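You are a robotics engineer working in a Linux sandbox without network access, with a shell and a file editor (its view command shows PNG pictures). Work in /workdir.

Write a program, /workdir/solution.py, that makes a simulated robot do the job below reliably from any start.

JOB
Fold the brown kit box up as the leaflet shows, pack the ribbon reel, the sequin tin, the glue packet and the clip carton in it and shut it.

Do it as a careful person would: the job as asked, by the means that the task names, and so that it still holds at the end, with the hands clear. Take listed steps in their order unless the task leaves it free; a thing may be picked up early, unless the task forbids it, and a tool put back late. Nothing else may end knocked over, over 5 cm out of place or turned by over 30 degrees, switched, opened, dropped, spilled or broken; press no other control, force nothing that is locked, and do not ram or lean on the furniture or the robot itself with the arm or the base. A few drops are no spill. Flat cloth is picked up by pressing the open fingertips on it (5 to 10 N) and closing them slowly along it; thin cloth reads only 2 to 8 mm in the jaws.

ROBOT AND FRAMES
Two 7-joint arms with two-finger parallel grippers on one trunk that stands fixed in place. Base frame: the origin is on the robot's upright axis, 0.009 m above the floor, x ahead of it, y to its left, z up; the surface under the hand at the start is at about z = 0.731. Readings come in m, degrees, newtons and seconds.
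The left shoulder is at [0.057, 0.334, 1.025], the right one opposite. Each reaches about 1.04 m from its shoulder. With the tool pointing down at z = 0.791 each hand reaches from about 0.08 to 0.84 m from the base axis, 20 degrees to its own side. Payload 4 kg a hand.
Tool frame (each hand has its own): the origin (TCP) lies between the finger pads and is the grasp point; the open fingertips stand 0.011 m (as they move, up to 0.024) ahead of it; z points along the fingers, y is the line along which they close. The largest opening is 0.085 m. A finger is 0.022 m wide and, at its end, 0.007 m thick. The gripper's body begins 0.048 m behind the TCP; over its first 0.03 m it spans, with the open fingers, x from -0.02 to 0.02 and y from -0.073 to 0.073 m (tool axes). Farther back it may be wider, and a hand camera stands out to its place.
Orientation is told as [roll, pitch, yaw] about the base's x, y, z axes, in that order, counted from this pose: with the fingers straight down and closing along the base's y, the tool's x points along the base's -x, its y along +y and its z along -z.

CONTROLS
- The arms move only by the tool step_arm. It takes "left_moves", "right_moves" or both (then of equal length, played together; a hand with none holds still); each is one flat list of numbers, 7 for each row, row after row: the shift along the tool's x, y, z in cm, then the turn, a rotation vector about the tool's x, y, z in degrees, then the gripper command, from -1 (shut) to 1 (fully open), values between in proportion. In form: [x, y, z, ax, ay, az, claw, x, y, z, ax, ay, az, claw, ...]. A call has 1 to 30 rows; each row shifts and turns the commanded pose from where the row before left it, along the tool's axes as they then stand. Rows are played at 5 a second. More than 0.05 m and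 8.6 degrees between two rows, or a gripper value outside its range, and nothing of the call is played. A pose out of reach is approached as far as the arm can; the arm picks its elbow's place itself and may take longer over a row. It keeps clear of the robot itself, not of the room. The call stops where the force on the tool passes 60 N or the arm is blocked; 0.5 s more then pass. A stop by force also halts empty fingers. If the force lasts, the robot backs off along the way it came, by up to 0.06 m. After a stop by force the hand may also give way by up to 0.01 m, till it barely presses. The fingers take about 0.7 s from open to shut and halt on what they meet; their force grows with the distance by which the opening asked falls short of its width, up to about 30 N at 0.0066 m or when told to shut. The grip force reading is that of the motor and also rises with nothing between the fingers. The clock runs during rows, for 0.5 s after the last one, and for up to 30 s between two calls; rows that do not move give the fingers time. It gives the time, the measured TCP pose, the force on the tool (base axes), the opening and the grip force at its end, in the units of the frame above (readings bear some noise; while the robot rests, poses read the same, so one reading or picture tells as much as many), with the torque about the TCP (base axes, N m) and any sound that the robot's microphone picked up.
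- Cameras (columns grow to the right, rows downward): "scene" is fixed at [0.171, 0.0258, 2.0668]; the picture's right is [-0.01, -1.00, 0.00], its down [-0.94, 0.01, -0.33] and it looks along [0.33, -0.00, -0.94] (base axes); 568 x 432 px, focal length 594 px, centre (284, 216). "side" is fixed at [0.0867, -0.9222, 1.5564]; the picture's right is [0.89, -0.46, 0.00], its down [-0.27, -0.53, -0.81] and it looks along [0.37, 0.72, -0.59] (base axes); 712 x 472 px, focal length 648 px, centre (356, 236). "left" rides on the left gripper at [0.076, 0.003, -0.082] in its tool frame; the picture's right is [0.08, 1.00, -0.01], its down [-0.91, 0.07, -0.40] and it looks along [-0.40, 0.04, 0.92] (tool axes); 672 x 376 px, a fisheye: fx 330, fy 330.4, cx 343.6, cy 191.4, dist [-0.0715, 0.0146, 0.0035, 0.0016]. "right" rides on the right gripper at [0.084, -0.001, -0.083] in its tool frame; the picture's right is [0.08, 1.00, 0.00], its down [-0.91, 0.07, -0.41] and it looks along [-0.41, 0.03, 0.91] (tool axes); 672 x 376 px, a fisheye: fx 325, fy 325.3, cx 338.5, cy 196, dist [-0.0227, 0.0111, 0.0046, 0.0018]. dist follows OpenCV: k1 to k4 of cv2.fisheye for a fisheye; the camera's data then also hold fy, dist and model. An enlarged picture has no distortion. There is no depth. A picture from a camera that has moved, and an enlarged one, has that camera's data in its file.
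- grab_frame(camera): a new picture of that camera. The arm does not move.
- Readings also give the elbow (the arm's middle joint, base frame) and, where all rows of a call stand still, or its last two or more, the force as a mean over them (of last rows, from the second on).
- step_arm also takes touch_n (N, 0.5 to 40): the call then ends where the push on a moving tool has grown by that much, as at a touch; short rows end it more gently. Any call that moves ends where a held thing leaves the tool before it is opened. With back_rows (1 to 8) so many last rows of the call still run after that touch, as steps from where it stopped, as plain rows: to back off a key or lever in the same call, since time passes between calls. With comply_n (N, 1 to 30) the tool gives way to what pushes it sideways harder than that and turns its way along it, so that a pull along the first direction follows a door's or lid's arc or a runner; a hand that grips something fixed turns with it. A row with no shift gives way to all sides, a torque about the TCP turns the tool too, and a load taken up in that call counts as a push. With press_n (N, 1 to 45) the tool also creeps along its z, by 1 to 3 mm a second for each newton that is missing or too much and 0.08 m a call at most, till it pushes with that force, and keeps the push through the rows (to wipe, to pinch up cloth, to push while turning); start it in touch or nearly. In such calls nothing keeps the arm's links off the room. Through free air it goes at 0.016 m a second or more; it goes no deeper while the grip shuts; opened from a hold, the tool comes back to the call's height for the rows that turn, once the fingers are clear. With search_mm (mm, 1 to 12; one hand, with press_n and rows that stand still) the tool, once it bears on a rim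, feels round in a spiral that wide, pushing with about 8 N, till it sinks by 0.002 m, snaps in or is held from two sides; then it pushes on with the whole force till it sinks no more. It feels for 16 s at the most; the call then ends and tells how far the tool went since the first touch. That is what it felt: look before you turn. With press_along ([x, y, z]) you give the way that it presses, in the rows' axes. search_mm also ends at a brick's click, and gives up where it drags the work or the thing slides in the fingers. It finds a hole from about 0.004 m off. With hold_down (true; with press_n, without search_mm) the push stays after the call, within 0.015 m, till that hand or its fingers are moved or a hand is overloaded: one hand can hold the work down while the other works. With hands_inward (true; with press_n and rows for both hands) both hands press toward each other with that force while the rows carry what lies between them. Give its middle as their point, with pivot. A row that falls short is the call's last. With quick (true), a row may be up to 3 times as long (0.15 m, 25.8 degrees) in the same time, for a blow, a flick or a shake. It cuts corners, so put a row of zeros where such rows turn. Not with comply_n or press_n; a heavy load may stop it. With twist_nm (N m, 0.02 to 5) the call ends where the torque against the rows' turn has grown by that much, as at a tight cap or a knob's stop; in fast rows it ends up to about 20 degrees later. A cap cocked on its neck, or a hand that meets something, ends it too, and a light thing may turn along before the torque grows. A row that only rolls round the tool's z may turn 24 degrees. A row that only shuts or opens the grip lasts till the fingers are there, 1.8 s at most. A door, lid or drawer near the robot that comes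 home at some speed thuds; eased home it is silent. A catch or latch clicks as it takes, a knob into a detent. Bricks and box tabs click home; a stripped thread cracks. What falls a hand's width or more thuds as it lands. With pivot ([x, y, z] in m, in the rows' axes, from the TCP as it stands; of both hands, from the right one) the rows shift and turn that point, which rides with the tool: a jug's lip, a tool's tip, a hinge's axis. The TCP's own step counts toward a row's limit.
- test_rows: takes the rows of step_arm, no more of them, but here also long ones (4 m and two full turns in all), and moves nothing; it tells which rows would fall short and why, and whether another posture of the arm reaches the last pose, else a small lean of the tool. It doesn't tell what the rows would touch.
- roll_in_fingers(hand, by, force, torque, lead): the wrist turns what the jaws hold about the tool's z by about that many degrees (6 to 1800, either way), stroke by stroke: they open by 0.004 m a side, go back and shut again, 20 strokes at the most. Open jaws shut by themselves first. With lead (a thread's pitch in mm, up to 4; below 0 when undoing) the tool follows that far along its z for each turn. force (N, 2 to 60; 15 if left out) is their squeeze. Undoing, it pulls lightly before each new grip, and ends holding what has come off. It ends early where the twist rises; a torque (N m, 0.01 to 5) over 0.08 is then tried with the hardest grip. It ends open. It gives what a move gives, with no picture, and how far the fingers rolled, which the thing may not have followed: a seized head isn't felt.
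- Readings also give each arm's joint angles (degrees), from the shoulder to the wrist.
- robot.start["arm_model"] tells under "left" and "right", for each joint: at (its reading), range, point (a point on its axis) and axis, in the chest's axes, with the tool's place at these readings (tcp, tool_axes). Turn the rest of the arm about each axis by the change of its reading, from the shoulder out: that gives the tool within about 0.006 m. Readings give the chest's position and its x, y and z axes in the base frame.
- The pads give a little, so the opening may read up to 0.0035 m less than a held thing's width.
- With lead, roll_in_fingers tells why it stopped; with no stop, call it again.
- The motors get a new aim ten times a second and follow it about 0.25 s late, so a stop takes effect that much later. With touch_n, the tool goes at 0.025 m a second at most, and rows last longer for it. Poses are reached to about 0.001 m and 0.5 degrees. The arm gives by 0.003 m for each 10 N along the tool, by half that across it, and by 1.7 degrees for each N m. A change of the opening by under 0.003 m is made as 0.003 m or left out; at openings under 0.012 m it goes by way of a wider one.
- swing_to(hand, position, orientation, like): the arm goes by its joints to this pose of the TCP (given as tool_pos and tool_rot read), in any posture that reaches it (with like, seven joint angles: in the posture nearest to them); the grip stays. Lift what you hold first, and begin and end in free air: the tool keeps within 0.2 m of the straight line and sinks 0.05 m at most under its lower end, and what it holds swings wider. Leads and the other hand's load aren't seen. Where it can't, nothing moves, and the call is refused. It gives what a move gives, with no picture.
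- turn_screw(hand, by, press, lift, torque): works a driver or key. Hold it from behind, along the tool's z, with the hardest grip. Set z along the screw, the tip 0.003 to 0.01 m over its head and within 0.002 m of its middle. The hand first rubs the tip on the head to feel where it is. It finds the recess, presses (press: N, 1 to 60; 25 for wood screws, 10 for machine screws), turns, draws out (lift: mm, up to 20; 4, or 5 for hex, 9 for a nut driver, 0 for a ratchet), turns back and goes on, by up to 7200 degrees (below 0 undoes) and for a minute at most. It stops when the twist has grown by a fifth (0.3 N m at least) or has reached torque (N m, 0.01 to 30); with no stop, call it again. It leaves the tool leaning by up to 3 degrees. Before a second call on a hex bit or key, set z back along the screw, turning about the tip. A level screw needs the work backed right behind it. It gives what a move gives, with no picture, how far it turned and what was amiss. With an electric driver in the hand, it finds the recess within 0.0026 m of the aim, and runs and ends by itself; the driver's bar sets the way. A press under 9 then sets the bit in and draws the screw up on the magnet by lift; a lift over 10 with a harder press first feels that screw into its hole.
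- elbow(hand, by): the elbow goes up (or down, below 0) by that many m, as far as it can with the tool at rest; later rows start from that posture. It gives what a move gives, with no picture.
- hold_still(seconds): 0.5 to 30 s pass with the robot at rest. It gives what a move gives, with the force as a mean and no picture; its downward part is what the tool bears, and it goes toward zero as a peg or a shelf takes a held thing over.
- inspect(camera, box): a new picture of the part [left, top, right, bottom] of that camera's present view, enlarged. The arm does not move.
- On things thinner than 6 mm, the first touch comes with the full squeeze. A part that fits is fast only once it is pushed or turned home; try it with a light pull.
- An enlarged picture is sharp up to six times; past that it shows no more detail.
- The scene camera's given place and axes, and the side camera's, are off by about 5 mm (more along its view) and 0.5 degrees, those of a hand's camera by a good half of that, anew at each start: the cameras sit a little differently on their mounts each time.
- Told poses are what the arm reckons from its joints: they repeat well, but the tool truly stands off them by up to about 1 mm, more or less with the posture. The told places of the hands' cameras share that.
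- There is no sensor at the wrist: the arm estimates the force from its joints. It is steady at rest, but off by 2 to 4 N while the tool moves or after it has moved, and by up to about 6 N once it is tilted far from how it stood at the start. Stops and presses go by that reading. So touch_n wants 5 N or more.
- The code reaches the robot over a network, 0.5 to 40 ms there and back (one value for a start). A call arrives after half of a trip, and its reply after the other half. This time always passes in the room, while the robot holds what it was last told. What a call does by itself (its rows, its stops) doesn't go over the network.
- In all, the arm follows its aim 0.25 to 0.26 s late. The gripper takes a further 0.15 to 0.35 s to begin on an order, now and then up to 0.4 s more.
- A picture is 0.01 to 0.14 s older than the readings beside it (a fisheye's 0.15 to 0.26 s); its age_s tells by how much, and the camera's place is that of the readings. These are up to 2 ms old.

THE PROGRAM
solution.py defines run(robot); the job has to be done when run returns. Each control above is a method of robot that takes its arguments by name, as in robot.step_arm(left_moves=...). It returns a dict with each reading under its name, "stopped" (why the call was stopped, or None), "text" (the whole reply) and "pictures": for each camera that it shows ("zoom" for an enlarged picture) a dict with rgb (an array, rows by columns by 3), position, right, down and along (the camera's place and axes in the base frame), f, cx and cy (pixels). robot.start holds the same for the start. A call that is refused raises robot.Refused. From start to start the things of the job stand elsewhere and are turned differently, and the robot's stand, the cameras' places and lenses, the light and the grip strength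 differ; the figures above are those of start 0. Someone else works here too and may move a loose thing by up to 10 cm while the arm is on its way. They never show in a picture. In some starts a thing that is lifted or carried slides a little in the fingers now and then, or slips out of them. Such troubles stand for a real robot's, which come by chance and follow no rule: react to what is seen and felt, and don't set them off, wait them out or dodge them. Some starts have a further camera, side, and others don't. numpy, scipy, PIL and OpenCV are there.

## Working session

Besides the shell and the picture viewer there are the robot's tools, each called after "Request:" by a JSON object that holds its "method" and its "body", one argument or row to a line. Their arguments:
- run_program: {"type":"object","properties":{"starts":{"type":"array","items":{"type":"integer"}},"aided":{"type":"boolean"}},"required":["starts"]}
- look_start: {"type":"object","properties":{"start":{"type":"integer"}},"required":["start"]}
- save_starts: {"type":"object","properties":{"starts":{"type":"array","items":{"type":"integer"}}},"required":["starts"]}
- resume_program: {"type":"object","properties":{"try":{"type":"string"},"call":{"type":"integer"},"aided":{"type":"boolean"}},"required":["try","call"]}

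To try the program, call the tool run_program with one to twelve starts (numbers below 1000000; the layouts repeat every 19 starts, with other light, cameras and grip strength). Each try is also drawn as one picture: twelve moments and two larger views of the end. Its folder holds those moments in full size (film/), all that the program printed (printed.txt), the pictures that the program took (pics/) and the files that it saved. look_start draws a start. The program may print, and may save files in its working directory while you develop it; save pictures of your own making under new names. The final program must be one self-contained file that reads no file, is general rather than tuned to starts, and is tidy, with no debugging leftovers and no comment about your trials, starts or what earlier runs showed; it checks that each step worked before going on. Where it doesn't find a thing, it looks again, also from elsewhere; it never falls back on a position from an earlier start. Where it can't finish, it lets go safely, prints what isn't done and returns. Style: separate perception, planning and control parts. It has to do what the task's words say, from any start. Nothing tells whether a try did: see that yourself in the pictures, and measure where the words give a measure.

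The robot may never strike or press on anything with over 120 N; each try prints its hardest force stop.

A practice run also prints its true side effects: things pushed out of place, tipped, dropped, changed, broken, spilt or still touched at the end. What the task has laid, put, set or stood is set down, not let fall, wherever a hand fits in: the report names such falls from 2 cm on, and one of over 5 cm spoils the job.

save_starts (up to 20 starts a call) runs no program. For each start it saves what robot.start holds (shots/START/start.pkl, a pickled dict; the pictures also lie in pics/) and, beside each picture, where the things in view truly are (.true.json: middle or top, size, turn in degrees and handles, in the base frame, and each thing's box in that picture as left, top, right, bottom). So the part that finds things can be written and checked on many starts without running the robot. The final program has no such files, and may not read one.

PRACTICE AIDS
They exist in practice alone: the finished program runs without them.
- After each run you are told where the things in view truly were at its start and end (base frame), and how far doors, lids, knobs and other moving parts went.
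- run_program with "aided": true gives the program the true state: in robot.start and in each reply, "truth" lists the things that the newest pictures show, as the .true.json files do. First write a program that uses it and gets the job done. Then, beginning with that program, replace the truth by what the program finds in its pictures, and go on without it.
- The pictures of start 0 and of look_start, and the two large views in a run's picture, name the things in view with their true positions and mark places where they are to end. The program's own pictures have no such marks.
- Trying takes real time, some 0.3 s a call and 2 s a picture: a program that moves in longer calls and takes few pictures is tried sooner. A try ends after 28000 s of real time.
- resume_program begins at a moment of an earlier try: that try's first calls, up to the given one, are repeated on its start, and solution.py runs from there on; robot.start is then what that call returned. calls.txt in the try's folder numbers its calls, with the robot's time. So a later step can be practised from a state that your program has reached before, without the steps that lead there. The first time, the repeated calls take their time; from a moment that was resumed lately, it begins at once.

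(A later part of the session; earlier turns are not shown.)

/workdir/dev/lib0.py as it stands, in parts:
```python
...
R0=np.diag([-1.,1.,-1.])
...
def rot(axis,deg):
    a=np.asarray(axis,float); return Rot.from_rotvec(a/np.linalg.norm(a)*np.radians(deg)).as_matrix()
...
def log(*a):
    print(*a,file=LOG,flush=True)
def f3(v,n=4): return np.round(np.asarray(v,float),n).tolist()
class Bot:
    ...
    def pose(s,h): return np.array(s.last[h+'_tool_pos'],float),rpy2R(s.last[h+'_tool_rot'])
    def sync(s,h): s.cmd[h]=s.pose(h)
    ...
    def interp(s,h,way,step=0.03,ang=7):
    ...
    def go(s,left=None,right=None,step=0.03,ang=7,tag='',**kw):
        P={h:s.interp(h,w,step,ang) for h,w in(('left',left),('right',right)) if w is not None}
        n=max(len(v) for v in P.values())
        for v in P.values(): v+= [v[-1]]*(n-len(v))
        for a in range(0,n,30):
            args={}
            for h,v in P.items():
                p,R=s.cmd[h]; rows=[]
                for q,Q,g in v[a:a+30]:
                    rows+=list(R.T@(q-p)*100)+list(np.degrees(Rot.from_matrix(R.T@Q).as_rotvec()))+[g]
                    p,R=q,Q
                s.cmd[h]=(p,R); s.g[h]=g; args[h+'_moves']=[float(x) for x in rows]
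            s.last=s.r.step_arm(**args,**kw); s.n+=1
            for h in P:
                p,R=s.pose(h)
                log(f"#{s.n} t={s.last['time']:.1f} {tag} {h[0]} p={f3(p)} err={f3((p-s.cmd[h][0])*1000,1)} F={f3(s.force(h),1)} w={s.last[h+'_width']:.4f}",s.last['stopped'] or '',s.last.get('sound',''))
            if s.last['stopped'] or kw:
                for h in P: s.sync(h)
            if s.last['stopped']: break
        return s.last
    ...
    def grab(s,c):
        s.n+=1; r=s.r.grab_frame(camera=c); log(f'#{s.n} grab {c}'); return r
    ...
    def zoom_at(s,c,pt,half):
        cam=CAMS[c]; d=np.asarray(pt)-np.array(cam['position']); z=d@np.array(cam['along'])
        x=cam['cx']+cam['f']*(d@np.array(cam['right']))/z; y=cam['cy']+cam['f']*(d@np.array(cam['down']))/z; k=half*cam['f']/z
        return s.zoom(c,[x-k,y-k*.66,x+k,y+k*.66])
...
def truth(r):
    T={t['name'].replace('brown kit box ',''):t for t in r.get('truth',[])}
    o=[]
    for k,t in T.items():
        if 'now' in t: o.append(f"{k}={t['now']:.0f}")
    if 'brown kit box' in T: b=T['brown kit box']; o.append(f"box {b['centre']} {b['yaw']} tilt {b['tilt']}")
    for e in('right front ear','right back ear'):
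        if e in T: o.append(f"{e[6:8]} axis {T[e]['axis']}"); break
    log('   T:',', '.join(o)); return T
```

View /workdir/pics/a.png

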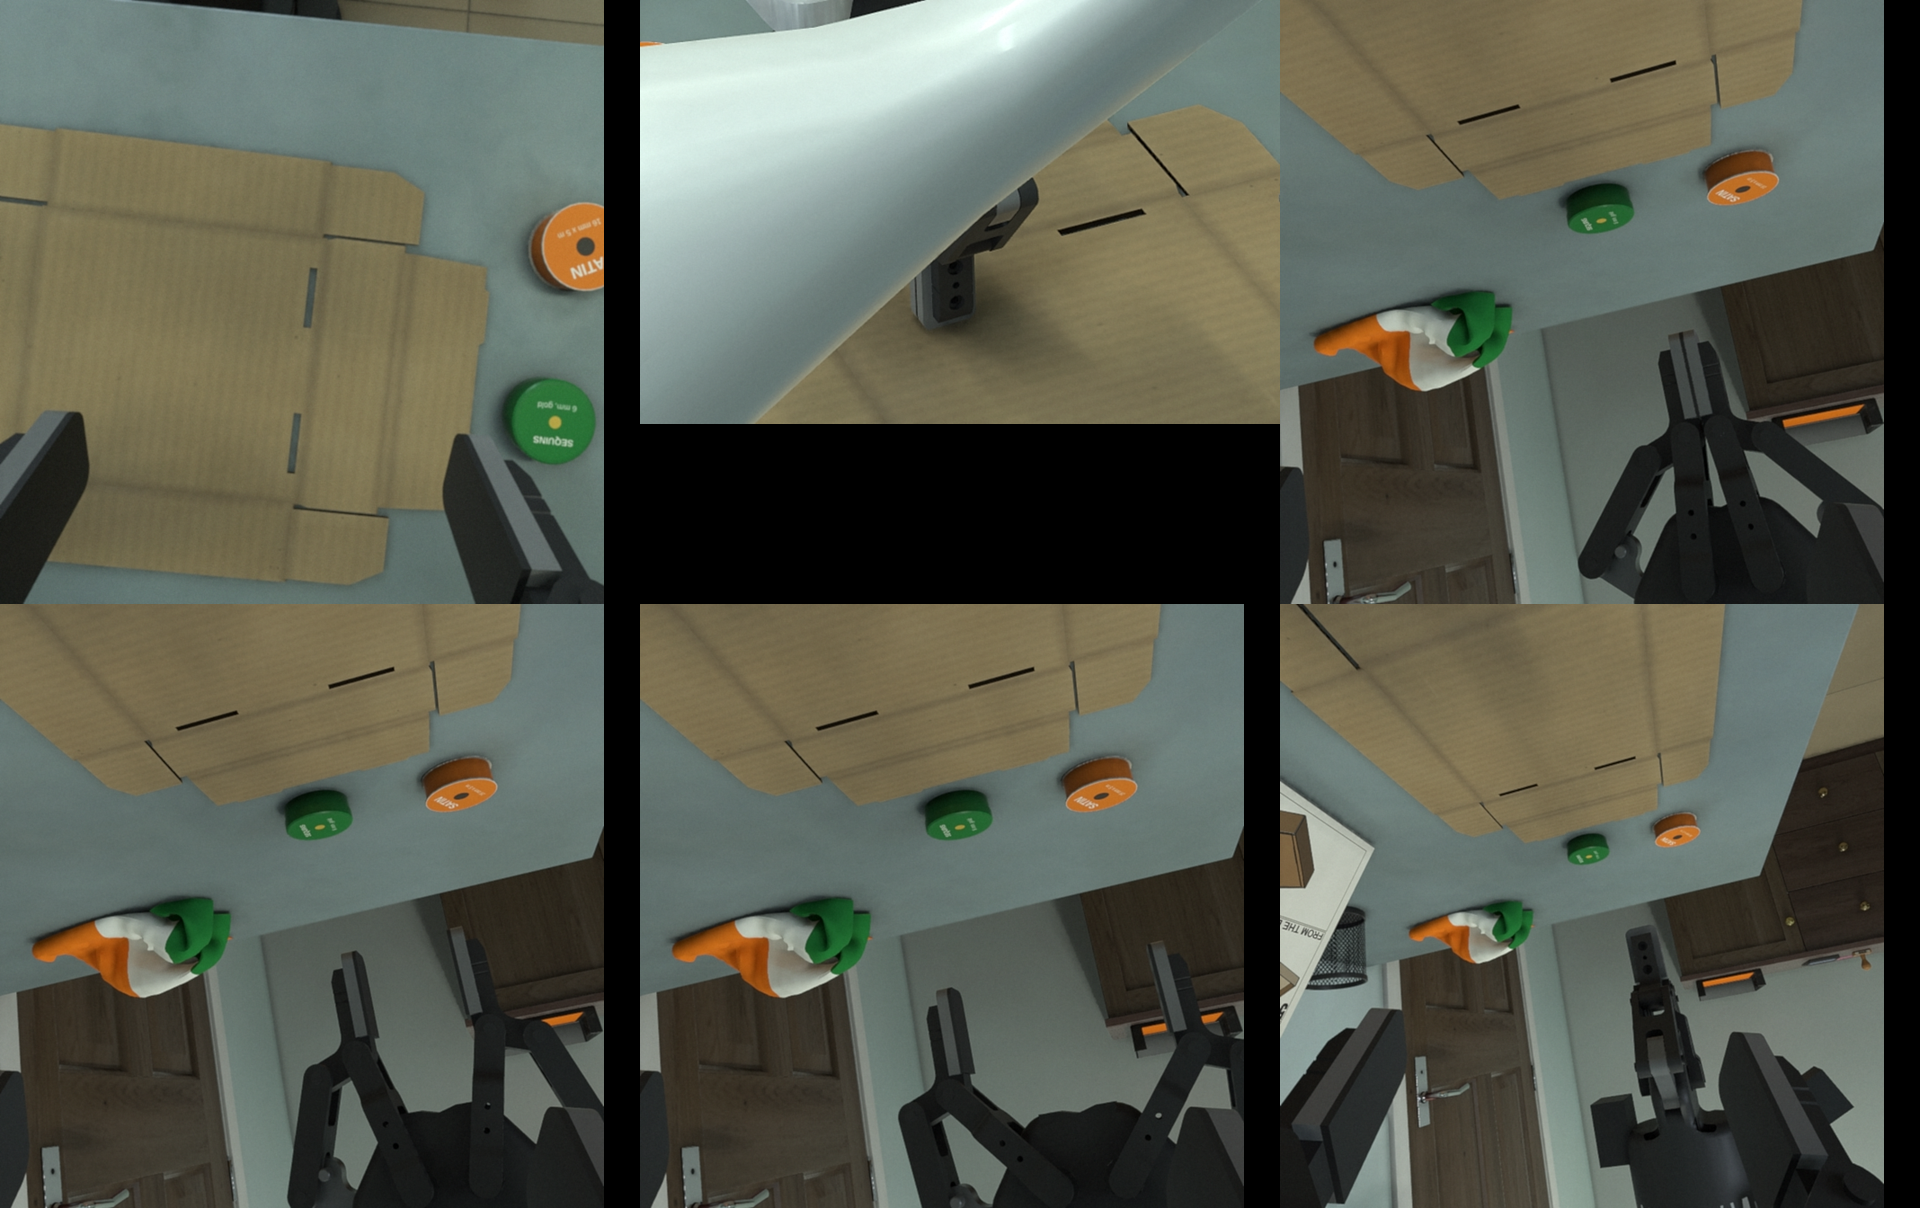

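```bash
cd /workdir; cat > dev/cam.py <<'E'
import numpy as np, json, cv2
from PIL import Image
def load(f):
    c=json.load(open(f.replace('.png','.json'))); c={k:(np.array(v) if isinstance(v,list) else v) for k,v in c.items()}
    c['rgb']=np.array(Image.open(f).convert('RGB')); return c
def project(c,P):
    d=np.asarray(P)-c['position']; x,y,z=d@c['right'],d@c['down'],d@c['along']
    if c.get('model')=='fisheye':
        r=np.hypot(x,y)+1e-12; t=np.arctan2(r,z); k=c['dist']; td=t*(1+k[0]*t**2+k[1]*t**4+k[2]*t**6+k[3]*t**8)
        return np.stack([c['cx']+c['f']*td*x/r,c['cy']+c['fy']*td*y/r],-1)
    return np.stack([c['cx']+c['f']*x/z,c['cy']+c.get('fy',c['f'])*y/z],-1)
E
cat > dev/rect.py <<'E'
import sys; sys.path.insert(0,'dev')
from cam import *
a=np.radians(-2.57); U=np.array([np.cos(a),np.sin(a),0]); V=np.array([-np.sin(a),np.cos(a),0]); O=np.array([0.5943,0.102,0.7337])
res=0.00025
u=np.arange(-0.15,0.15,res); v=np.arange(-0.36,0.22,res)
P=O+u[:,None,None]*U+v[None,:,None]*V
for f in ['runs/002_start0/pics/007_zoom.png','runs/002_start0/pics/008_zoom.png','runs/003_start0/pics/002_zoom.png','runs/003_start0/pics/003_zoom.png','runs/002_start0/pics/010_zoom.png']:
    c=load(f); m=project(c,P).astype(np.float32)-0.5
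    im=cv2.remap(c['rgb'],m[...,0],m[...,1],cv2.INTER_LINEAR).astype(float)
    s=(im[...,0]-im[...,2])
    s=cv2.GaussianBlur(s,(0,0),1)
    hi=np.median(s[s>15]); lo=np.median(s[s<-3])
    mask=(s>(hi+lo)/2).astype(np.uint8)
    cs,_=cv2.findContours(mask,cv2.RETR_LIST,cv2.CHAIN_APPROX_NONE)
    print(f)
    for k in sorted(cs,key=cv2.contourArea)[::-1][:4]:
        if cv2.contourArea(k)<500: continue
        p=cv2.approxPolyDP(k,3,True)[:,0]
        if len(p)>8 and cv2.contourArea(k)<50000: continue
        print(' '.join(f'({u[j]*1000:.1f},{v[i]*1000:.1f})' for i,j in p))
E
python3 dev/rect.py
```

```text
runs/002_start0/pics/007_zoom.png
(-84.7,193.0) (-87.5,147.5) (-91.7,145.5) (-92.0,141.5) (-93.0,143.0) (-93.2,152.5) (-94.5,154.0) (-125.2,153.7) (-136.0,133.2) (-135.7,95.5) (-137.5,93.0) (-136.0,-72.8) (-133.7,-76.3) (-133.5,-107.8) (-123.7,-127.3) (-115.2,-128.0) (-90.5,-127.0) (-90.2,-73.5) (-88.0,-76.3) (-87.5,-123.5) (-84.0,-125.5) (-83.7,-129.3) (-91.2,-132.0) (-99.0,-138.3) (85.5,-134.8) (79.0,-129.8) (72.5,-128.5) (71.3,-126.3) (71.5,-124.0) (75.5,-122.0) (75.0,-74.5) (76.5,-71.8) (77.8,-73.3) (78.5,-125.0) (91.8,-125.8) (111.8,-124.8) (121.3,-105.0) (120.8,-71.8) (122.8,-69.3) (121.3,91.7) (119.0,99.5) (119.0,135.7) (109.8,154.5) (107.8,156.2) (77.5,156.0) (75.5,154.2) (75.0,147.2) (70.3,149.0) (67.3,194.7) (65.8,200.0) (54.0,200.0) (50.3,203.0) (21.3,202.7) (16.8,199.5) (-20.0,199.2) (-39.7,176.5) (-55.5,174.7) (-71.5,174.5) (-74.0,180.2) (-73.2,187.2) (-79.5,187.5) (-81.0,189.2) (-81.2,192.2)
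(-71.0,90.0) (-71.0,92.2) (-69.2,93.5) (-36.2,93.7) (-34.7,92.5) (-35.0,90.2) (-36.7,89.2) (-70.0,89.0)
(18.5,90.7) (18.5,93.2) (20.8,94.5) (54.5,93.7) (54.5,91.5) (52.8,90.2)
(-91.2,95.2) (-92.7,96.0) (-92.2,125.5) (-91.5,104.5) (-90.0,98.7)
runs/002_start0/pics/008_zoom.png
(-136.5,-15.3) (-136.0,-73.0) (-134.0,-75.3) (-133.7,-106.8) (-132.0,-111.5) (-123.0,-128.0) (-91.0,-127.5) (-91.0,-74.8) (-89.7,-73.5) (-88.0,-76.8) (-87.5,-124.0) (-84.5,-125.0) (-83.7,-127.0) (-84.5,-130.0) (-91.0,-131.8) (-97.0,-135.8) (-105.7,-144.8) (-114.7,-158.5) (-122.2,-174.3) (-121.2,-264.0) (-82.7,-280.0) (-82.2,-285.8) (-76.7,-287.5) (-63.7,-325.8) (-45.5,-325.8) (-43.7,-324.8) (-42.0,-319.8) (-37.7,-315.3) (-33.0,-313.5) (-25.7,-314.8) (-24.2,-313.0) (-19.5,-313.5) (-10.0,-317.8) (-2.7,-324.8) (-0.7,-325.0) (-0.2,-323.5) (-6.2,-307.0) (-4.0,-296.5) (-5.7,-290.0) (-7.0,-288.3) (-19.7,-282.5) (-21.0,-275.8) (-20.0,-274.5) (-15.7,-274.5) (-14.0,-267.5) (-5.7,-267.0) (-8.0,-259.0) (-6.5,-252.0) (24.0,-250.3) (47.0,-267.3) (49.0,-273.3) (48.5,-277.8) (47.3,-280.3) (43.8,-280.8) (38.8,-283.5) (39.0,-295.3) (41.3,-300.8) (45.0,-304.5) (48.3,-310.3) (59.3,-313.5) (67.3,-286.5) (72.8,-284.3) (73.3,-278.5) (74.3,-277.5) (109.5,-263.3) (112.3,-261.3) (111.3,-171.8) (103.3,-155.8) (96.0,-144.5) (86.5,-134.5) (79.3,-129.8) (72.3,-128.3) (71.5,-124.0) (75.8,-121.8) (75.3,-73.5) (76.3,-71.8) (77.5,-72.5) (78.0,-122.3) (79.0,-125.5) (111.3,-125.3) (121.0,-106.3) (120.8,-72.5) (122.8,-69.8) (122.3,-2.8)
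(4.8,-288.3) (5.8,-290.5) (9.0,-292.5) (15.8,-292.5) (19.3,-291.3) (17.0,-286.8) (7.3,-287.0)
runs/003_start0/pics/002_zoom.png
(-72.0,186.5) (-75.5,136.0) (-79.2,134.7) (-80.5,133.0) (-81.2,141.2) (-82.7,142.7) (-113.5,142.5) (-124.0,122.5) (-123.7,84.7) (-125.7,81.7) (-126.0,52.7) (-125.5,-82.3) (-123.5,-85.0) (-123.7,-115.8) (-81.2,-111.3) (-80.5,-83.8) (-79.0,-84.3) (-78.0,-87.0) (-78.0,-110.8) (64.5,-94.5) (64.8,-93.0) (58.3,-85.3) (57.5,-80.0) (43.5,-70.5) (42.5,-51.5) (44.0,-49.3) (47.0,-47.8) (73.0,-41.3) (83.5,-41.0) (131.3,-59.3) (132.3,-28.8) (131.8,83.0) (130.0,85.2) (130.3,122.5) (120.8,141.7) (119.3,142.7) (88.8,142.7) (87.3,141.7) (86.8,134.7) (82.3,135.5) (79.8,174.0) (78.3,176.7) (70.3,174.7) (63.0,174.5) (35.3,178.2) (32.5,179.7) (30.5,187.2) (-23.5,187.0) (-26.7,189.7) (-49.2,190.0) (-56.7,189.7) (-59.5,187.0)
(-107.5,219.7) (-100.2,214.5) (-91.5,212.2) (-81.2,213.7) (-72.2,219.5)
(-59.7,79.0) (-58.0,82.0) (-23.5,81.2) (-23.5,78.5) (-25.2,77.5) (-58.5,77.5)
(29.5,79.0) (29.8,81.0) (31.8,82.0) (61.0,82.2) (64.5,82.0) (65.8,80.0) (65.0,78.0) (30.5,77.7)
runs/003_start0/pics/003_zoom.png
(-129.7,-55.0) (-130.0,-81.5) (-128.2,-84.0) (-128.2,-115.8) (-118.7,-135.5) (-116.5,-136.8) (-85.7,-136.0) (-85.5,-84.0) (-84.5,-82.8) (-82.5,-87.8) (-82.7,-130.5) (-82.5,-132.8) (-78.7,-135.3) (-79.2,-138.8) (-86.0,-140.3) (-92.5,-144.5) (-102.0,-154.5) (-109.7,-166.5) (-117.5,-182.3) (-117.2,-272.0) (-79.0,-288.0) (-78.5,-293.8) (-73.2,-295.3) (-62.5,-330.0) (-60.5,-333.8) (58.5,-333.5) (69.5,-297.5) (71.3,-295.0) (75.3,-294.3) (76.3,-288.0) (113.8,-272.8) (115.3,-271.3) (115.3,-183.5) (107.3,-166.3) (97.5,-152.0) (91.3,-145.3) (84.8,-140.8) (76.0,-138.0) (76.0,-134.3) (80.0,-132.0) (79.5,-123.8) (68.3,-128.0) (60.8,-129.3) (28.5,-124.5) (26.8,-122.0) (25.8,-105.0) (27.8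,-102.0) (39.3,-93.8) (40.0,-87.3) (50.5,-74.0) (60.8,-67.3) (63.3,-64.3) (106.5,-31.0) (107.8,-26.5)
(82.8,-135.5) (115.5,-135.8) (121.8,-124.3) (119.5,-104.0) (84.3,-120.8) (82.5,-123.3)
runs/002_start0/pics/010_zoom.png
(126.8,58.7) (-130.7,-58.5) (-130.7,-82.0) (-128.7,-85.0) (-128.7,-117.0) (-119.2,-136.5) (-89.0,-137.3) (-86.2,-136.3) (-85.5,-83.5) (-83.2,-86.5) (-83.2,-133.8) (-79.5,-135.8) (-80.5,-139.5) (-86.0,-140.5) (-93.7,-145.5) (-102.5,-155.0) (-110.5,-167.5) (-118.0,-183.0) (-118.0,-272.0) (-115.2,-274.0) (-80.0,-288.0) (-79.2,-294.3) (-73.2,-296.5) (-61.2,-334.0) (58.0,-333.8) (60.5,-328.5) (69.5,-296.8) (75.0,-294.3) (75.8,-288.3) (114.8,-271.8) (114.8,-182.0) (107.8,-167.8) (97.5,-152.5) (90.5,-145.0) (82.8,-140.0) (76.0,-138.8) (75.0,-136.8) (76.0,-134.3) (79.5,-132.5) (80.3,-84.3) (81.3,-84.5) (81.8,-136.0) (89.8,-136.5) (91.0,-134.8) (89.8,-121.8) (90.3,-112.5) (112.0,-94.5) (112.8,-86.3) (127.0,-67.0)
```

```bash
cd /workdir; cat >> dev/lib0.py <<'E'
class Frame:
    def __init__(s,x,y,z,deg):
        s.R=rot(Z,deg); s.o=np.array([x,y,z]); s.deg=deg
    def p(s,u,v,w): return s.o+s.R@np.array([u,v,w])/1000
    def inv(s,p): return s.R.T@(np.asarray(p)-s.o)*1000
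    def ori(s,yaw=0,lu=0,lv=0):
        "lu, lv: the wrist leans toward +u, +v"
        return s.R@rot([0,1,0],lu)@rot([1,0,0],-lv)@rot(Z,yaw)@R0
def tipz(w):
    return float(np.interp(w,[0,0.02,0.04,0.06,0.085],[0.024,0.0235,0.0215,0.0178,0.011]))
def at(P,R,w=0,off=(0,0,0)):
    "waypoint that puts the tool point off (mm, from the middle of the fingertips) at P"
    o=np.array(off,float)/1000+[0,0,tipz(w)]
    return (np.asarray(P)-R@o,R,w)
def S(d): return np.sin(np.radians(d))
def C(d): return np.cos(np.radians(d))
E
cat > dev/e2.py <<'E'
def run(robot):
    b=Bot(robot); F=Frame(0.5943,0.102,0.7308,-2.57)
    RL=F.ori(lv=25); RR=F.ori()
    b.go(left=[at(F.p(0,60,60),RL),at(F.p(0,60,12),RL)],right=[at(F.p(-150,-50,80),RR),at(F.p(-150,-50,8),RR)])
    b.go(left=[at(F.p(0,60,0),RL)],touch_n=6,step=.002)
    b.go(left=[(b.cmd['left'][0]-Z*0.008,)]*2)
    b.go(right=[at(F.p(-150,-50,-5),RR)],touch_n=6,step=.002)
    b.go(right=[at(F.p(-146,-50,0.7),RR)]*2)
    b.go(right=[at(F.p(-134,-50,0.7),RR)],touch_n=6,step=.001)
    q=F.inv(b.pose('right')[0]); log('contact',q)
    truth(b.grab('right'))
    hu=q[0]+11+47.3
    def arc(th,r): return at(F.p(hu-r*C(th),-50,0.7+r*S(th)),RR,0,(-11,0,0))
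    b.go(right=[arc(0,45.8)]*2)
    for a in (0,20,40):
        b.go(right=[arc(a+t,45.8) for t in (4,8,12,16,20)]); truth(b.grab('right'))
    b.go(right=[arc(60,60)]); truth(b.grab('right'))
    robot.hold_still(seconds=10); truth(b.grab('right'))
    b.zoom_at('side',F.p(-80,0,20),0.15)
E
cat > dev/last.sh <<'E'
d=$(ls -d /workdir/runs/* | tail -1); echo $d; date; ls $d/pics | grep png | grep -v ^000 | tr '\n' ' '; echo; cut -c1-${1:-230} $d/log.txt
E
cat dev/lib0.py dev/e2.py > solution.py
```

```text
(no output)
```

Request:
{"method": "run_program", "body": {
  "starts": [0],
  "aided": true
}}

```text
start 0: the program ran to its end; ended at 29 s after 19 calls; force stops 0; side effects: kit box is still touched; picture: runs/004_start0/film.png
truly, at the start (base frame, m): brown kit box middle [0.594, 0.102, 0.732], turned 177.0 degrees; ribbon reel middle [0.512, 0.345, 0.74], turned -66.0 degrees; brown kit box inside top [0.594, 0.1, 0.734], turned 177.0 degrees; sequin tin middle [0.617, 0.333, 0.74], turned -93.0 degrees; glue packet middle [0.485, -0.352, 0.74], turned -113.0 degrees; clip carton middle [0.649, -0.341, 0.739], turned -75.0 degrees; brown kit box lid flap middle [0.58, -0.215, 0.732], turned to 0.0 degrees (shut 90.0, open 0.0); brown kit box right lid wing middle [0.489, -0.113, 0.732], turned to 0.0 degrees (shut 90.0, open 0.0); brown kit box lid middle [0.585, -0.114, 0.732], turned to 0.0 degrees (shut 90.0, open 0.0); brown kit box right front ear middle [0.494, 0.219, 0.732], turned to -0.0 degrees (shut 90.0, open 0.0); brown kit box left lid wing middle [0.68, -0.121, 0.732], turned to 0.0 degrees (shut 90.0, open 0.0); brown kit box right back ear middle [0.484, -0.003, 0.732], turned to 0.0 degrees (shut 90.0,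 open 0.0); brown kit box inner wall middle [0.602, 0.267, 0.732], turned to 0.0 degrees (shut 90.0, open 0.0); brown kit box wall top middle [0.6, 0.24, 0.732], turned to -0.0 degrees (shut 90.0, open 0.0); brown kit box back wall middle [0.589, -0.009, 0.732], turned to -0.0 degrees (shut 90.0, open 0.0); brown kit box front wall middle [0.599, 0.213, 0.732], turned to -0.0 degrees (shut 90.0, open 0.0)
truly, at the end (base frame, m): brown kit box middle [0.601, 0.104, 0.732], turned -180.0 degrees; ribbon reel middle [0.512, 0.345, 0.74], turned -66.0 degrees; brown kit box inside top [0.601, 0.102, 0.734], turned -180.0 degrees; sequin tin middle [0.617, 0.333, 0.74], turned -93.0 degrees; glue packet middle [0.485, -0.352, 0.74], turned -113.0 degrees; clip carton middle [0.649, -0.341, 0.739], turned -75.0 degrees; brown kit box front wall middle [0.601, 0.215, 0.732], turned to 0.0 degrees (shut 90.0, open 0.0); brown kit box wall top middle [0.6, 0.242, 0.732], turned to -0.0 degrees (shut 90.0, open 0.0); brown kit box right side middle [0.495, 0.104, 0.732], turned to 0.5 degrees (shut 90.0, open 0.0); brown kit box right back ear middle [0.496, -0.007, 0.732], turned to 0.0 degrees (shut 90.0, open 0.0); brown kit box inner wall middle [0.6, 0.269, 0.732], turned to -0.0 degrees (shut 90.0, open 0.0); brown kit box right front ear middle [0.495, 0.216, 0.732], turned to 0.0 degrees (shut 90.0, open 0.0); brown kit box left front ear middle [0.706, 0.216, 0.732], turned to 0.0 degrees (shut 90.0, open 0.0); brown kit box left side middle [0.706, 0.104, 0.732], turned to 0.0 degrees (shut 90.0, open 0.0); brown kit box back wall middle [0.601, -0.007, 0.732], turned to -0.0 degrees (shut 90.0, open 0.0); brown kit box right lid wing middle [0.506, -0.116, 0.732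], turned to 0.0 degrees (shut 90.0, open 0.0)
truly, parts that move: brown kit box lid flap turns from 90 (shut) to 0 (open) degrees: 0 at the start, 0 to 0 on the way, 0 at the end; brown kit box right lid wing turns from 90 (shut) to 0 (open) degrees: 0 at the start, 0 to 0 on the way, 0 at the end; brown kit box lid turns from 90 (shut) to 0 (open) degrees: 0 at the start, 0 to 0 on the way, 0 at the end; brown kit box right front ear turns from 90 (shut) to 0 (open) degrees: -0 at the start, -0 to -0 on the way, 0 at the end; brown kit box left lid wing turns from 90 (shut) to 0 (open) degrees: 0 at the start, 0 to 0 on the way, 0 at the end; brown kit box right back ear turns from 90 (shut) to 0 (open) degrees: 0 at the start, 0 to 0 on the way, 0 at the end; brown kit box inner wall turns from 90 (shut) to 0 (open) degrees: 0 at the start, 0 to 0 on the way, -0 at the end; brown kit box wall top turns from 90 (shut) to 0 (open) degrees: -0 at the start, -0 to -0 on the way, -0 at the end
```

```bash
sh /workdir/dev/last.sh 260
```

```text
/workdir/runs/004_start0
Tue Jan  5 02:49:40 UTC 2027
009_right.png 012_right.png 014_right.png 017_right.png 019_right.png 022_right.png 023_zoom.png 
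#1 t=3.2  l p=[0.597, 0.1717, 0.7653] err=[-0.4, -0.4, 0.7] F=[0.7, 0.4, -1.6] w=0.0000  
#1 t=3.2  r p=[0.442, 0.059, 0.763] err=[-0.2, 0.2, 0.2] F=[0.6, 0.5, 0.2] w=0.0000  
#2 t=5.1  l p=[0.5972, 0.1715, 0.7569] err=[-0.2, -0.6, 4.3] F=[0.8, 1.1, 0.4] w=0.0000 stopped in row 6 (left hand): the force on the tool changed by as much as was asked; the commanded pose now lies on the row's line, as far along as the tool got 
#3 t=6.0  l p=[0.5972, 0.1717, 0.7559] err=[0.0, 0.2, 7.0] F=[-2.9, 3.1, 12.1] w=0.0000  
#4 t=8.1  r p=[0.4416, 0.0591, 0.7542] err=[-0.6, 0.3, 4.4] F=[-0.6, 0.1, 0.6] w=0.0000 stopped in row 7 (right hand): the force on the tool changed by as much as was asked; the commanded pose now lies on the row's line, as far along as the tool got 
#5 t=9.1  r p=[0.4467, 0.058, 0.7554] err=[0.5, -0.6, -0.1] F=[-1.2, 0.8, 0.2] w=0.0000  
#6 t=12.0  r p=[0.4582, 0.0578, 0.7553] err=[0.0, -0.3, -0.2] F=[-2.7, -0.3, -0.9] w=0.0000  
contact [-133.981184    -50.25825638   24.5       ]
#7 grab right
   T: front wall=0, right side=-0, wall top=-0, right back ear=0, inner wall=-0, right front ear=0, left front ear=0, left side=0, back wall=-0, right lid wing=0, box [0.599, 0.104, 0.732] 179.0 tilt 0, fr axis [1.0, -0.01, 0.0]
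#8 t=13.0  r p=[0.4598, 0.057, 0.7553] err=[0.1, -1.0, -0.2] F=[-2.8, 0.0, 0.3] w=0.0000  
#9 t=14.5  r p=[0.4627, 0.0576, 0.7714] err=[0.2, -0.3, 0.2] F=[-0.9, -0.4, -2.0] w=0.0000  
#10 grab right
   T: front wall=0, right side=0, wall top=-0, right back ear=0, inner wall=-0, right front ear=0, left front ear=0, left side=0, back wall=-0, right lid wing=0, box [0.601, 0.104, 0.732] -180.0 tilt 0, fr axis [1.0, 0.0, -0.01]
#11 t=16.1  r p=[0.4705, 0.0573, 0.7852] err=[0.1, -0.2, 0.3] F=[-0.3, 0.5, -0.1] w=0.0000  
#12 grab right
   T: front wall=0, right side=0, wall top=-0, right back ear=0, inner wall=-0, right front ear=0, left front ear=0, left side=0, back wall=-0, right lid wing=0, box [0.601, 0.104, 0.732] -180.0 tilt 0, fr axis [1.0, 0.0, -0.01]
#13 t=17.7  r p=[0.4829, 0.0565, 0.7957] err=[0.3, -0.5, 0.5] F=[-0.8, 0.0, -0.1] w=0.0000  
#14 grab right
   T: front wall=0, wall top=-0, right side=0, right back ear=0, inner wall=-0, right front ear=0, left front ear=0, left side=0, back wall=-0, right lid wing=0, box [0.601, 0.104, 0.732] -180.0 tilt 0, fr axis [1.0, 0.0, -0.01]
#15 t=18.4  r p=[0.4756, 0.0567, 0.8073] err=[0.1, -0.6, -0.2] F=[-0.2, 1.2, -0.5] w=0.0000  
#16 grab right
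   T: front wall=0, wall top=-0, right side=0, right back ear=0, inner wall=-0, right front ear=0, left front ear=0, left side=0, back wall=0, right lid wing=0, box [0.601, 0.104, 0.732] -180.0 tilt 0, fr axis [1.0, 0.0, -0.01]
#17 grab right
   T: front wall=0, wall top=-0, right side=0, right back ear=0, inner wall=-0, right front ear=0, left front ear=0, left side=0, back wall=-0, right lid wing=0, box [0.601, 0.104, 0.732] -180.0 tilt 0, fr axis [1.0, 0.0, -0.01]
#18 zoom side
```

```bash
cd /workdir; python3 - <<'E'
s=open('dev/lib0.py').read()
s=s.replace("""if 'now' in t: o.append""","""if 'now' in t and abs(t['now'])>0.4: o.append""").replace("r.get('truth',[])","r.get('truth',[])").replace("s.last['stopped'] or ''","(s.last['stopped'] or '')[:70]")
open('dev/lib0.py','w').write(s)
E
cat > dev/e2.py <<'E'
def run(robot):
    b=Bot(robot); F=Frame(0.5943,0.102,0.7308,-2.57)
    RL=F.ori(lv=25); RR=F.ori(lv=-15)
    b.go(left=[at(F.p(20,5,60),RL),at(F.p(20,5,12),RL)],right=[at(F.p(-150,0,80),RR),at(F.p(-150,0,8),RR)])
    b.go(left=[at(F.p(20,5,0),RL)],touch_n=6,step=.002)
    b.go(left=[(b.cmd['left'][0]-Z*0.016,)]*2,step=0.005)
    b.go(right=[at(F.p(-150,0,-5),RR)],touch_n=6,step=.002)
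    z0=F.inv(b.pose('right')[0]+RR[:,2]*0.024)[2]+0.7
    b.go(right=[at(F.p(-144,0,z0),RR)]*2)
    for u in (-141,-140,-139,-138,-137,-136):
        b.go(right=[at(F.p(u,0,z0),RR)]*2); log(F.inv(b.pose('right')[0])[0])
    truth(b.grab('right'))
    hu=-81.5
    def arc(th,r): return at(F.p(hu-r*C(th),0,z0+r*S(th)),RR,0,(-11,0,0))
    def arc2(th,r): return at(F.p(hu+3.8-r*C(th),0,z0+r*S(th)),RR,0,(-11,0,0))
    for a in (0,10,20,30,40,50):
        b.go(right=[arc2(a+t,47.3) for t in (3,6,10)]); truth(b.grab('right'))
    b.go(right=[arc(60,60)]); truth(b.grab('right'))
    robot.hold_still(seconds=10); truth(b.grab('right'))
E
cat dev/lib0.py dev/e2.py > solution.py
```

```text
(no output)
```

Request:
{"method": "run_program", "body": {
  "starts": [0],
  "aided": true
}}

```text
start 0: the program ran to its end; ended at 34 s after 28 calls; force stops 0; side effects: kit box is still touched; picture: runs/005_start0/film.png
truly, at the start (base frame, m): brown kit box middle [0.594, 0.102, 0.732], turned 177.0 degrees; ribbon reel middle [0.512, 0.345, 0.74], turned -66.0 degrees; brown kit box inside top [0.594, 0.1, 0.734], turned 177.0 degrees; sequin tin middle [0.617, 0.333, 0.74], turned -93.0 degrees; glue packet middle [0.485, -0.352, 0.74], turned -113.0 degrees; clip carton middle [0.649, -0.341, 0.739], turned -75.0 degrees; brown kit box lid flap middle [0.58, -0.215, 0.732], turned to 0.0 degrees (shut 90.0, open 0.0); brown kit box right lid wing middle [0.489, -0.113, 0.732], turned to 0.0 degrees (shut 90.0, open 0.0); brown kit box lid middle [0.585, -0.114, 0.732], turned to 0.0 degrees (shut 90.0, open 0.0); brown kit box right front ear middle [0.494, 0.219, 0.732], turned to -0.0 degrees (shut 90.0, open 0.0); brown kit box left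 lid wing middle [0.68, -0.121, 0.732], turned to 0.0 degrees (shut 90.0, open 0.0); brown kit box right back ear middle [0.484, -0.003, 0.732], turned to 0.0 degrees (shut 90.0, open 0.0); brown kit box inner wall middle [0.602, 0.267, 0.732], turned to 0.0 degrees (shut 90.0, open 0.0); brown kit box wall top middle [0.6, 0.24, 0.732], turned to -0.0 degrees (shut 90.0, open 0.0); brown kit box back wall middle [0.589, -0.009, 0.732], turned to -0.0 degrees (shut 90.0, open 0.0); brown kit box front wall middle [0.599, 0.213, 0.732], turned to -0.0 degrees (shut 90.0, open 0.0)
truly, at the end (base frame, m): brown kit box middle [0.598, 0.102, 0.732], turned 177.0 degrees; ribbon reel middle [0.512, 0.345, 0.74], turned -66.0 degrees; brown kit box inside top [0.597, 0.1, 0.734], turned 177.0 degrees; sequin tin middle [0.617, 0.333, 0.74], turned -93.0 degrees; glue packet middle [0.485, -0.352, 0.74], turned -113.0 degrees; clip carton middle [0.649, -0.341, 0.739], turned -75.0 degrees; brown kit box right side middle [0.492, 0.107, 0.733], turned to 1.1 degrees (shut 90.0, open 0.0); brown kit box left side middle [0.703, 0.097, 0.732], turned to 0.0 degrees (shut 90.0, open 0.0); brown kit box front wall middle [0.602, 0.213, 0.732], turned to 0.0 degrees (shut 90.0, open 0.0); brown kit box wall top middle [0.604, 0.24, 0.732], turned to -0.0 degrees (shut 90.0, open 0.0); brown kit box right back ear middle [0.487, -0.003, 0.733], turned to 0.0 degrees (shut 90.0, open 0.0); brown kit box back wall middle [0.593, -0.009, 0.732], turned to 0.0 degrees (shut 90.0, open 0.0); brown kit box left front ear middle [0.708, 0.21, 0.732], turned to 0.0 degrees (shut 90.0, open 0.0); brown kit box right front ear middle [0.497, 0.219, 0.733], turned to 0.0 degrees (shut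 90.0, open 0.0); brown kit box inner wall middle [0.605, 0.267, 0.732], turned to -0.0 degrees (shut 90.0, open 0.0); brown kit box left back ear middle [0.698, -0.013, 0.732], turned to 0.0 degrees (shut 90.0, open 0.0)
truly, parts that move: brown kit box lid flap turns from 90 (shut) to 0 (open) degrees: 0 at the start, 0 to 0 on the way, 0 at the end; brown kit box right lid wing turns from 90 (shut) to 0 (open) degrees: 0 at the start, 0 to 0 on the way, 0 at the end; brown kit box lid turns from 90 (shut) to 0 (open) degrees: 0 at the start, 0 to 0 on the way, 0 at the end; brown kit box right front ear turns from 90 (shut) to 0 (open) degrees: -0 at the start, -0 to -0 on the way, 0 at the end; brown kit box left lid wing turns from 90 (shut) to 0 (open) degrees: 0 at the start, 0 to 0 on the way, 0 at the end; brown kit box right back ear turns from 90 (shut) to 0 (open) degrees: 0 at the start, 0 to 0 on the way, 0 at the end; brown kit box inner wall turns from 90 (shut) to 0 (open) degrees: 0 at the start, 0 to 0 on the way, -0 at the end; brown kit box wall top turns from 90 (shut) to 0 (open) degrees: -0 at the start, -0 to -0 on the way, -0 at the end
```

```bash
sh /workdir/dev/last.sh 260
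```

```text
/workdir/runs/005_start0
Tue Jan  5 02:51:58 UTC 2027
014_right.png 017_right.png 019_right.png 021_right.png 023_right.png 025_right.png 028_right.png 030_right.png 033_right.png 
#1 t=3.7  l p=[0.6146, 0.1161, 0.7645] err=[-0.4, -0.1, -0.1] F=[0.9, 0.4, -0.8] w=0.0000  
#1 t=3.7  r p=[0.4437, 0.1024, 0.7617] err=[-0.5, -0.1, -0.3] F=[-0.9, 0.2, 0.2] w=0.0000  
#2 t=5.7  l p=[0.6152, 0.1163, 0.7569] err=[0.2, 0.1, 4.3] F=[0.4, 1.4, 0.9] w=0.0000 stopped in row 6 (left hand): the force on the tool changed by as much 
#3 t=7.2  l p=[0.6152, 0.1165, 0.7556] err=[0.0, 0.2, 14.7] F=[-7.1, 5.7, 24.3] w=0.0000  
#4 t=9.4  r p=[0.4444, 0.1022, 0.7545] err=[0.2, -0.3, 5.5] F=[-1.0, 0.9, 1.4] w=0.0000 stopped in row 7 (right hand): the force on the tool changed by as muc 
#5 t=10.3  r p=[0.4498, 0.1024, 0.7545] err=[-0.4, 0.1, -0.7] F=[-1.0, 0.3, -1.5] w=0.0000  
#6 t=11.3  r p=[0.4526, 0.1022, 0.7544] err=[-0.6, 0.1, -0.8] F=[0.2, -0.2, -0.5] w=0.0000  
-141.56644397880478
#7 t=12.2  r p=[0.4535, 0.102, 0.7544] err=[-0.7, -0.1, -0.8] F=[-0.6, 0.4, -1.4] w=0.0000  
-140.65838122799906
#8 t=13.2  r p=[0.4538, 0.1021, 0.7545] err=[-1.4, 0.1, -0.7] F=[-2.0, 0.1, -0.5] w=0.0000  
-140.3631669647585
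#9 t=14.1  r p=[0.4554, 0.1023, 0.7549] err=[-0.8, 0.3, -0.3] F=[-3.7, 0.6, 0.2] w=0.0000  
-138.77374425341927
#10 t=15.0  r p=[0.4558, 0.1022, 0.755] err=[-1.4, 0.3, -0.2] F=[-4.1, 0.4, -0.1] w=0.0000  
-138.36966258725937
#11 t=15.9  r p=[0.4565, 0.1023, 0.7549] err=[-1.7, 0.4, -0.3] F=[-4.3, 0.2, -0.2] w=0.0000  
-137.67485065007554
#12 grab right
   T: box [0.598, 0.102, 0.732] 177.0 tilt 0, fr axis [1.0, -0.05, 0.0]
#13 t=17.1  r p=[0.459, 0.1016, 0.7632] err=[0.1, -0.3, -0.2] F=[0.0, 0.3, -1.5] w=0.0000  
#14 grab right
   T: right side=1, box [0.598, 0.102, 0.732] 177.0 tilt 0, fr axis [1.0, -0.04, -0.02]
#15 t=18.3  r p=[0.4608, 0.1015, 0.771] err=[-0.2, -0.3, -0.4] F=[-0.3, -0.3, -1.6] w=0.0000  
#16 grab right
   T: right side=1, box [0.598, 0.102, 0.732] 177.0 tilt 0, fr axis [1.0, -0.04, -0.02]
#17 t=19.5  r p=[0.4644, 0.1013, 0.7782] err=[-0.1, -0.3, -0.6] F=[-1.2, 0.4, -0.4] w=0.0000  
#18 grab right
   T: right side=1, box [0.598, 0.102, 0.732] 177.0 tilt 0, fr axis [1.0, -0.04, -0.02]
#19 t=20.6  r p=[0.4693, 0.101, 0.7849] err=[0.1, -0.4, -0.7] F=[-0.9, 1.8, -1.2] w=0.0000  
#20 grab right
   T: right side=1, box [0.598, 0.102, 0.732] 177.0 tilt 0, fr axis [1.0, -0.04, -0.02]
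#21 t=21.8  r p=[0.4738, 0.1015, 0.7909] err=[-1.2, 0.4, -0.5] F=[-2.0, 0.1, -1.6] w=0.0000  
#22 grab right
   T: right side=1, box [0.598, 0.102, 0.732] 177.0 tilt 0, fr axis [1.0, -0.04, -0.02]
#23 t=23.0  r p=[0.4814, 0.1014, 0.7957] err=[-0.4, 0.6, -0.5] F=[0.0, 0.5, -2.0] w=0.0000  
#24 grab right
   T: right side=1, box [0.598, 0.102, 0.732] 177.0 tilt 0, fr axis [1.0, -0.04, -0.02]
#25 t=23.8  r p=[0.471, 0.101, 0.8063] err=[-0.6, -0.3, -0.9] F=[0.3, 1.8, -0.4] w=0.0000  
#26 grab right
   T: right side=1, box [0.598, 0.102, 0.732] 177.0 tilt 0, fr axis [1.0, -0.04, -0.02]
#27 grab right
   T: right side=1, box [0.598, 0.102, 0.732] 177.0 tilt 0, fr axis [1.0, -0.04, -0.02]
```

```bash
cd /workdir; cat >> dev/lib0.py <<'E'
PIV={'front wall':(0,86.5),'back wall':(0,-86.5),'right side':(-81.5,0),'left side':(81.5,0)}
def tframe(T,z=0.7308):
    A=[];B=[]
    pv=dict(PIV)
    flat=lambda n: n in T and abs(T[n]['now'])<4
    if flat('back wall'):
        pv['lid']=(0,-134.5)
        if flat('lid'): pv['lid flap']=(0,-296.7); pv['right lid wing']=(-76.5,-216.5); pv['left lid wing']=(76.5,-216.5)
    if flat('front wall'): pv['wall top']=(0,135)
    for k,m in pv.items():
        if k in T: A.append(m);B.append(T[k]['pivot'][:2])
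    A.append((0,0));B.append(T['brown kit box']['centre'][:2])
    A=np.array(A)/1000@[1,1j];B=np.array(B)@[1,1j]
    r=((B-B.mean())*np.conj(A-A.mean())).sum(); r/=abs(r); o=B.mean()-r*A.mean()
    log('   frame',f3([o.real,o.imag,np.degrees(np.angle(r))]))
    return Frame(o.real,o.imag,z,np.degrees(np.angle(r)))
E
cat > dev/e2.py <<'E'
def run(robot):
    b=Bot(robot); F=Frame(0.5943,0.102,0.7308,-2.57)
    RL=F.ori(lv=20); RR=F.ori(lv=-15)
    for name,v0,hu,L in (('right side',0,-81.5,47.3),('right lid wing',-225,-76.5,39.8)):
        b.go(left=[at(F.p(20,v0+5,80),RL),at(F.p(20,v0+5,12),RL)],right=[at(F.p(hu-L-16,v0,80),RR),at(F.p(hu-L-16,v0,8),RR)])
        b.go(left=[at(F.p(20,v0+5,0),RL)],touch_n=6,step=.002)
        b.go(right=[at(F.p(hu-L-16,v0,-5),RR)],touch_n=6,step=.002)
        z0=F.inv(b.pose('right')[0]+RR[:,2]*0.024)[2]+0.3
        b.go(left=[(b.cmd['left'][0]-Z*0.02,)]*2,step=0.01)
        def arc(th,r): return at(F.p(hu-r*C(th),v0,z0+r*S(th)),RR,0,(-11,0,0))
        def arc2(th,d): return at(F.p(hu+d-L*C(th),v0,z0+L*S(th)),RR,0,(-11,0,0))
        if v0==0:
            b.go(right=[arc2(0,0),arc2(0,3),arc2(2,5),arc2(6,6),arc2(12,7),arc2(20,8),arc2(30,8),arc2(45,8)],left=[(None,)])
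        else:
            b.go(right=[arc2(0,0)])
            b.go(right=[arc2(0,0)]*3+[at(F.p(hu-L,v0,z0+h),RR,0,(-11,0,0)) for h in (1,2,4,6,8,10,13,16)],press_n=10,press_along=[-1,0,0])
        T=truth(b.grab('right'))
        b.go(right=[(b.cmd['right'][0]+[-0.03,0,0.01],)],left=[(None,)]); T=truth(b.grab('right'))
        b.go(left=[(b.cmd['left'][0]+Z*0.1,)],right=[(b.cmd['right'][0]+Z*0.06,)])
        b.sync('right')
        F=tframe(truth(b.grab('right')))
E
cat dev/lib0.py dev/e2.py > solution.py
```

```text
(no output)
```

Request:
{"method": "run_program", "body": {
  "starts": [0],
  "aided": true
}}

```text
start 0: the program ran to its end; ended at 28 s after 21 calls; force stops 0; side effects: none; picture: runs/006_start0/film.png
truly, at the start (base frame, m): brown kit box middle [0.594, 0.102, 0.732], turned 177.0 degrees; ribbon reel middle [0.512, 0.345, 0.74], turned -66.0 degrees; brown kit box inside top [0.594, 0.1, 0.734], turned 177.0 degrees; sequin tin middle [0.617, 0.333, 0.74], turned -93.0 degrees; glue packet middle [0.485, -0.352, 0.74], turned -113.0 degrees; clip carton middle [0.649, -0.341, 0.739], turned -75.0 degrees; brown kit box lid flap middle [0.58, -0.215, 0.732], turned to 0.0 degrees (shut 90.0, open 0.0); brown kit box right lid wing middle [0.489, -0.113, 0.732], turned to 0.0 degrees (shut 90.0, open 0.0); brown kit box lid middle [0.585, -0.114, 0.732], turned to 0.0 degrees (shut 90.0, open 0.0); brown kit box right front ear middle [0.494, 0.219, 0.732], turned to -0.0 degrees (shut 90.0, open 0.0); brown kit box left lid wing middle [0.68, -0.121, 0.732], turned to 0.0 degrees (shut 90.0, open 0.0); brown kit box right back ear middle [0.484, -0.003, 0.732], turned to 0.0 degrees (shut 90.0, open 0.0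); brown kit box inner wall middle [0.602, 0.267, 0.732], turned to 0.0 degrees (shut 90.0, open 0.0); brown kit box wall top middle [0.6, 0.24, 0.732], turned to -0.0 degrees (shut 90.0, open 0.0); brown kit box back wall middle [0.589, -0.009, 0.732], turned to -0.0 degrees (shut 90.0, open 0.0); brown kit box front wall middle [0.599, 0.213, 0.732], turned to -0.0 degrees (shut 90.0, open 0.0)
truly, at the end (base frame, m): brown kit box middle [0.599, 0.101, 0.732], turned 177.0 degrees; ribbon reel middle [0.512, 0.345, 0.74], turned -66.0 degrees; brown kit box inside top [0.598, 0.099, 0.734], turned 177.0 degrees; sequin tin middle [0.617, 0.333, 0.74], turned -93.0 degrees; glue packet middle [0.485, -0.352, 0.74], turned -113.0 degrees; clip carton middle [0.649, -0.341, 0.739], turned -75.0 degrees; brown kit box lid middle [0.589, -0.115, 0.732], turned to 0.0 degrees (shut 90.0, open 0.0); brown kit box right lid wing middle [0.493, -0.114, 0.732], turned to 1.1 degrees (shut 90.0, open 0.0); brown kit box left lid wing middle [0.684, -0.122, 0.732], turned to 0.1 degrees (shut 90.0, open 0.0); brown kit box back wall middle [0.594, -0.01, 0.732], turned to -0.0 degrees (shut 90.0, open 0.0); brown kit box lid flap middle [0.584, -0.216, 0.732], turned to 0.0 degrees (shut 90.0, open 0.0); brown kit box right back ear middle [0.488, -0.004, 0.732], turned to 0.0 degrees (shut 90.0, open 0.0); brown kit box left back ear middle [0.699, -0.014, 0.732], turned to 0.0 degrees (shut 90.0, open 0.0); brown kit box left side middle [0.704, 0.096, 0.732], turned to 0.0 degrees (shut 90.0, open 0.0); brown kit box right side middle [0.493, 0.106, 0.732], turned to 0.3 degrees (shut 90.0, open 0.0); box leaflet middle [0.876, -0.021, 0.863], turned -98.0 degrees
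truly, parts that move: brown kit box lid flap turns from 90 (shut) to 0 (open) degrees: 0 at the start, 0 to 0 on the way, 0 at the end; brown kit box right lid wing turns from 90 (shut) to 0 (open) degrees: 0 at the start, 0 to 1.1 on the way, 1.1 at the end; brown kit box lid turns from 90 (shut) to 0 (open) degrees: 0 at the start, 0 to 0 on the way, 0 at the end; brown kit box right front ear turns from 90 (shut) to 0 (open) degrees: -0 at the start, -0 to -0 on the way, 0 at the end; brown kit box left lid wing turns from 90 (shut) to 0 (open) degrees: 0 at the start, 0 to 0.1 on the way, 0.1 at the end; brown kit box right back ear turns from 90 (shut) to 0 (open) degrees: 0 at the start, 0 to 0 on the way, 0 at the end; brown kit box inner wall turns from 90 (shut) to 0 (open) degrees: 0 at the start, 0 to 0 on the way, -0 at the end; brown kit box wall top turns from 90 (shut) to 0 (open) degrees: -0 at the start, -0 to -0 on the way, -0 at the end
```

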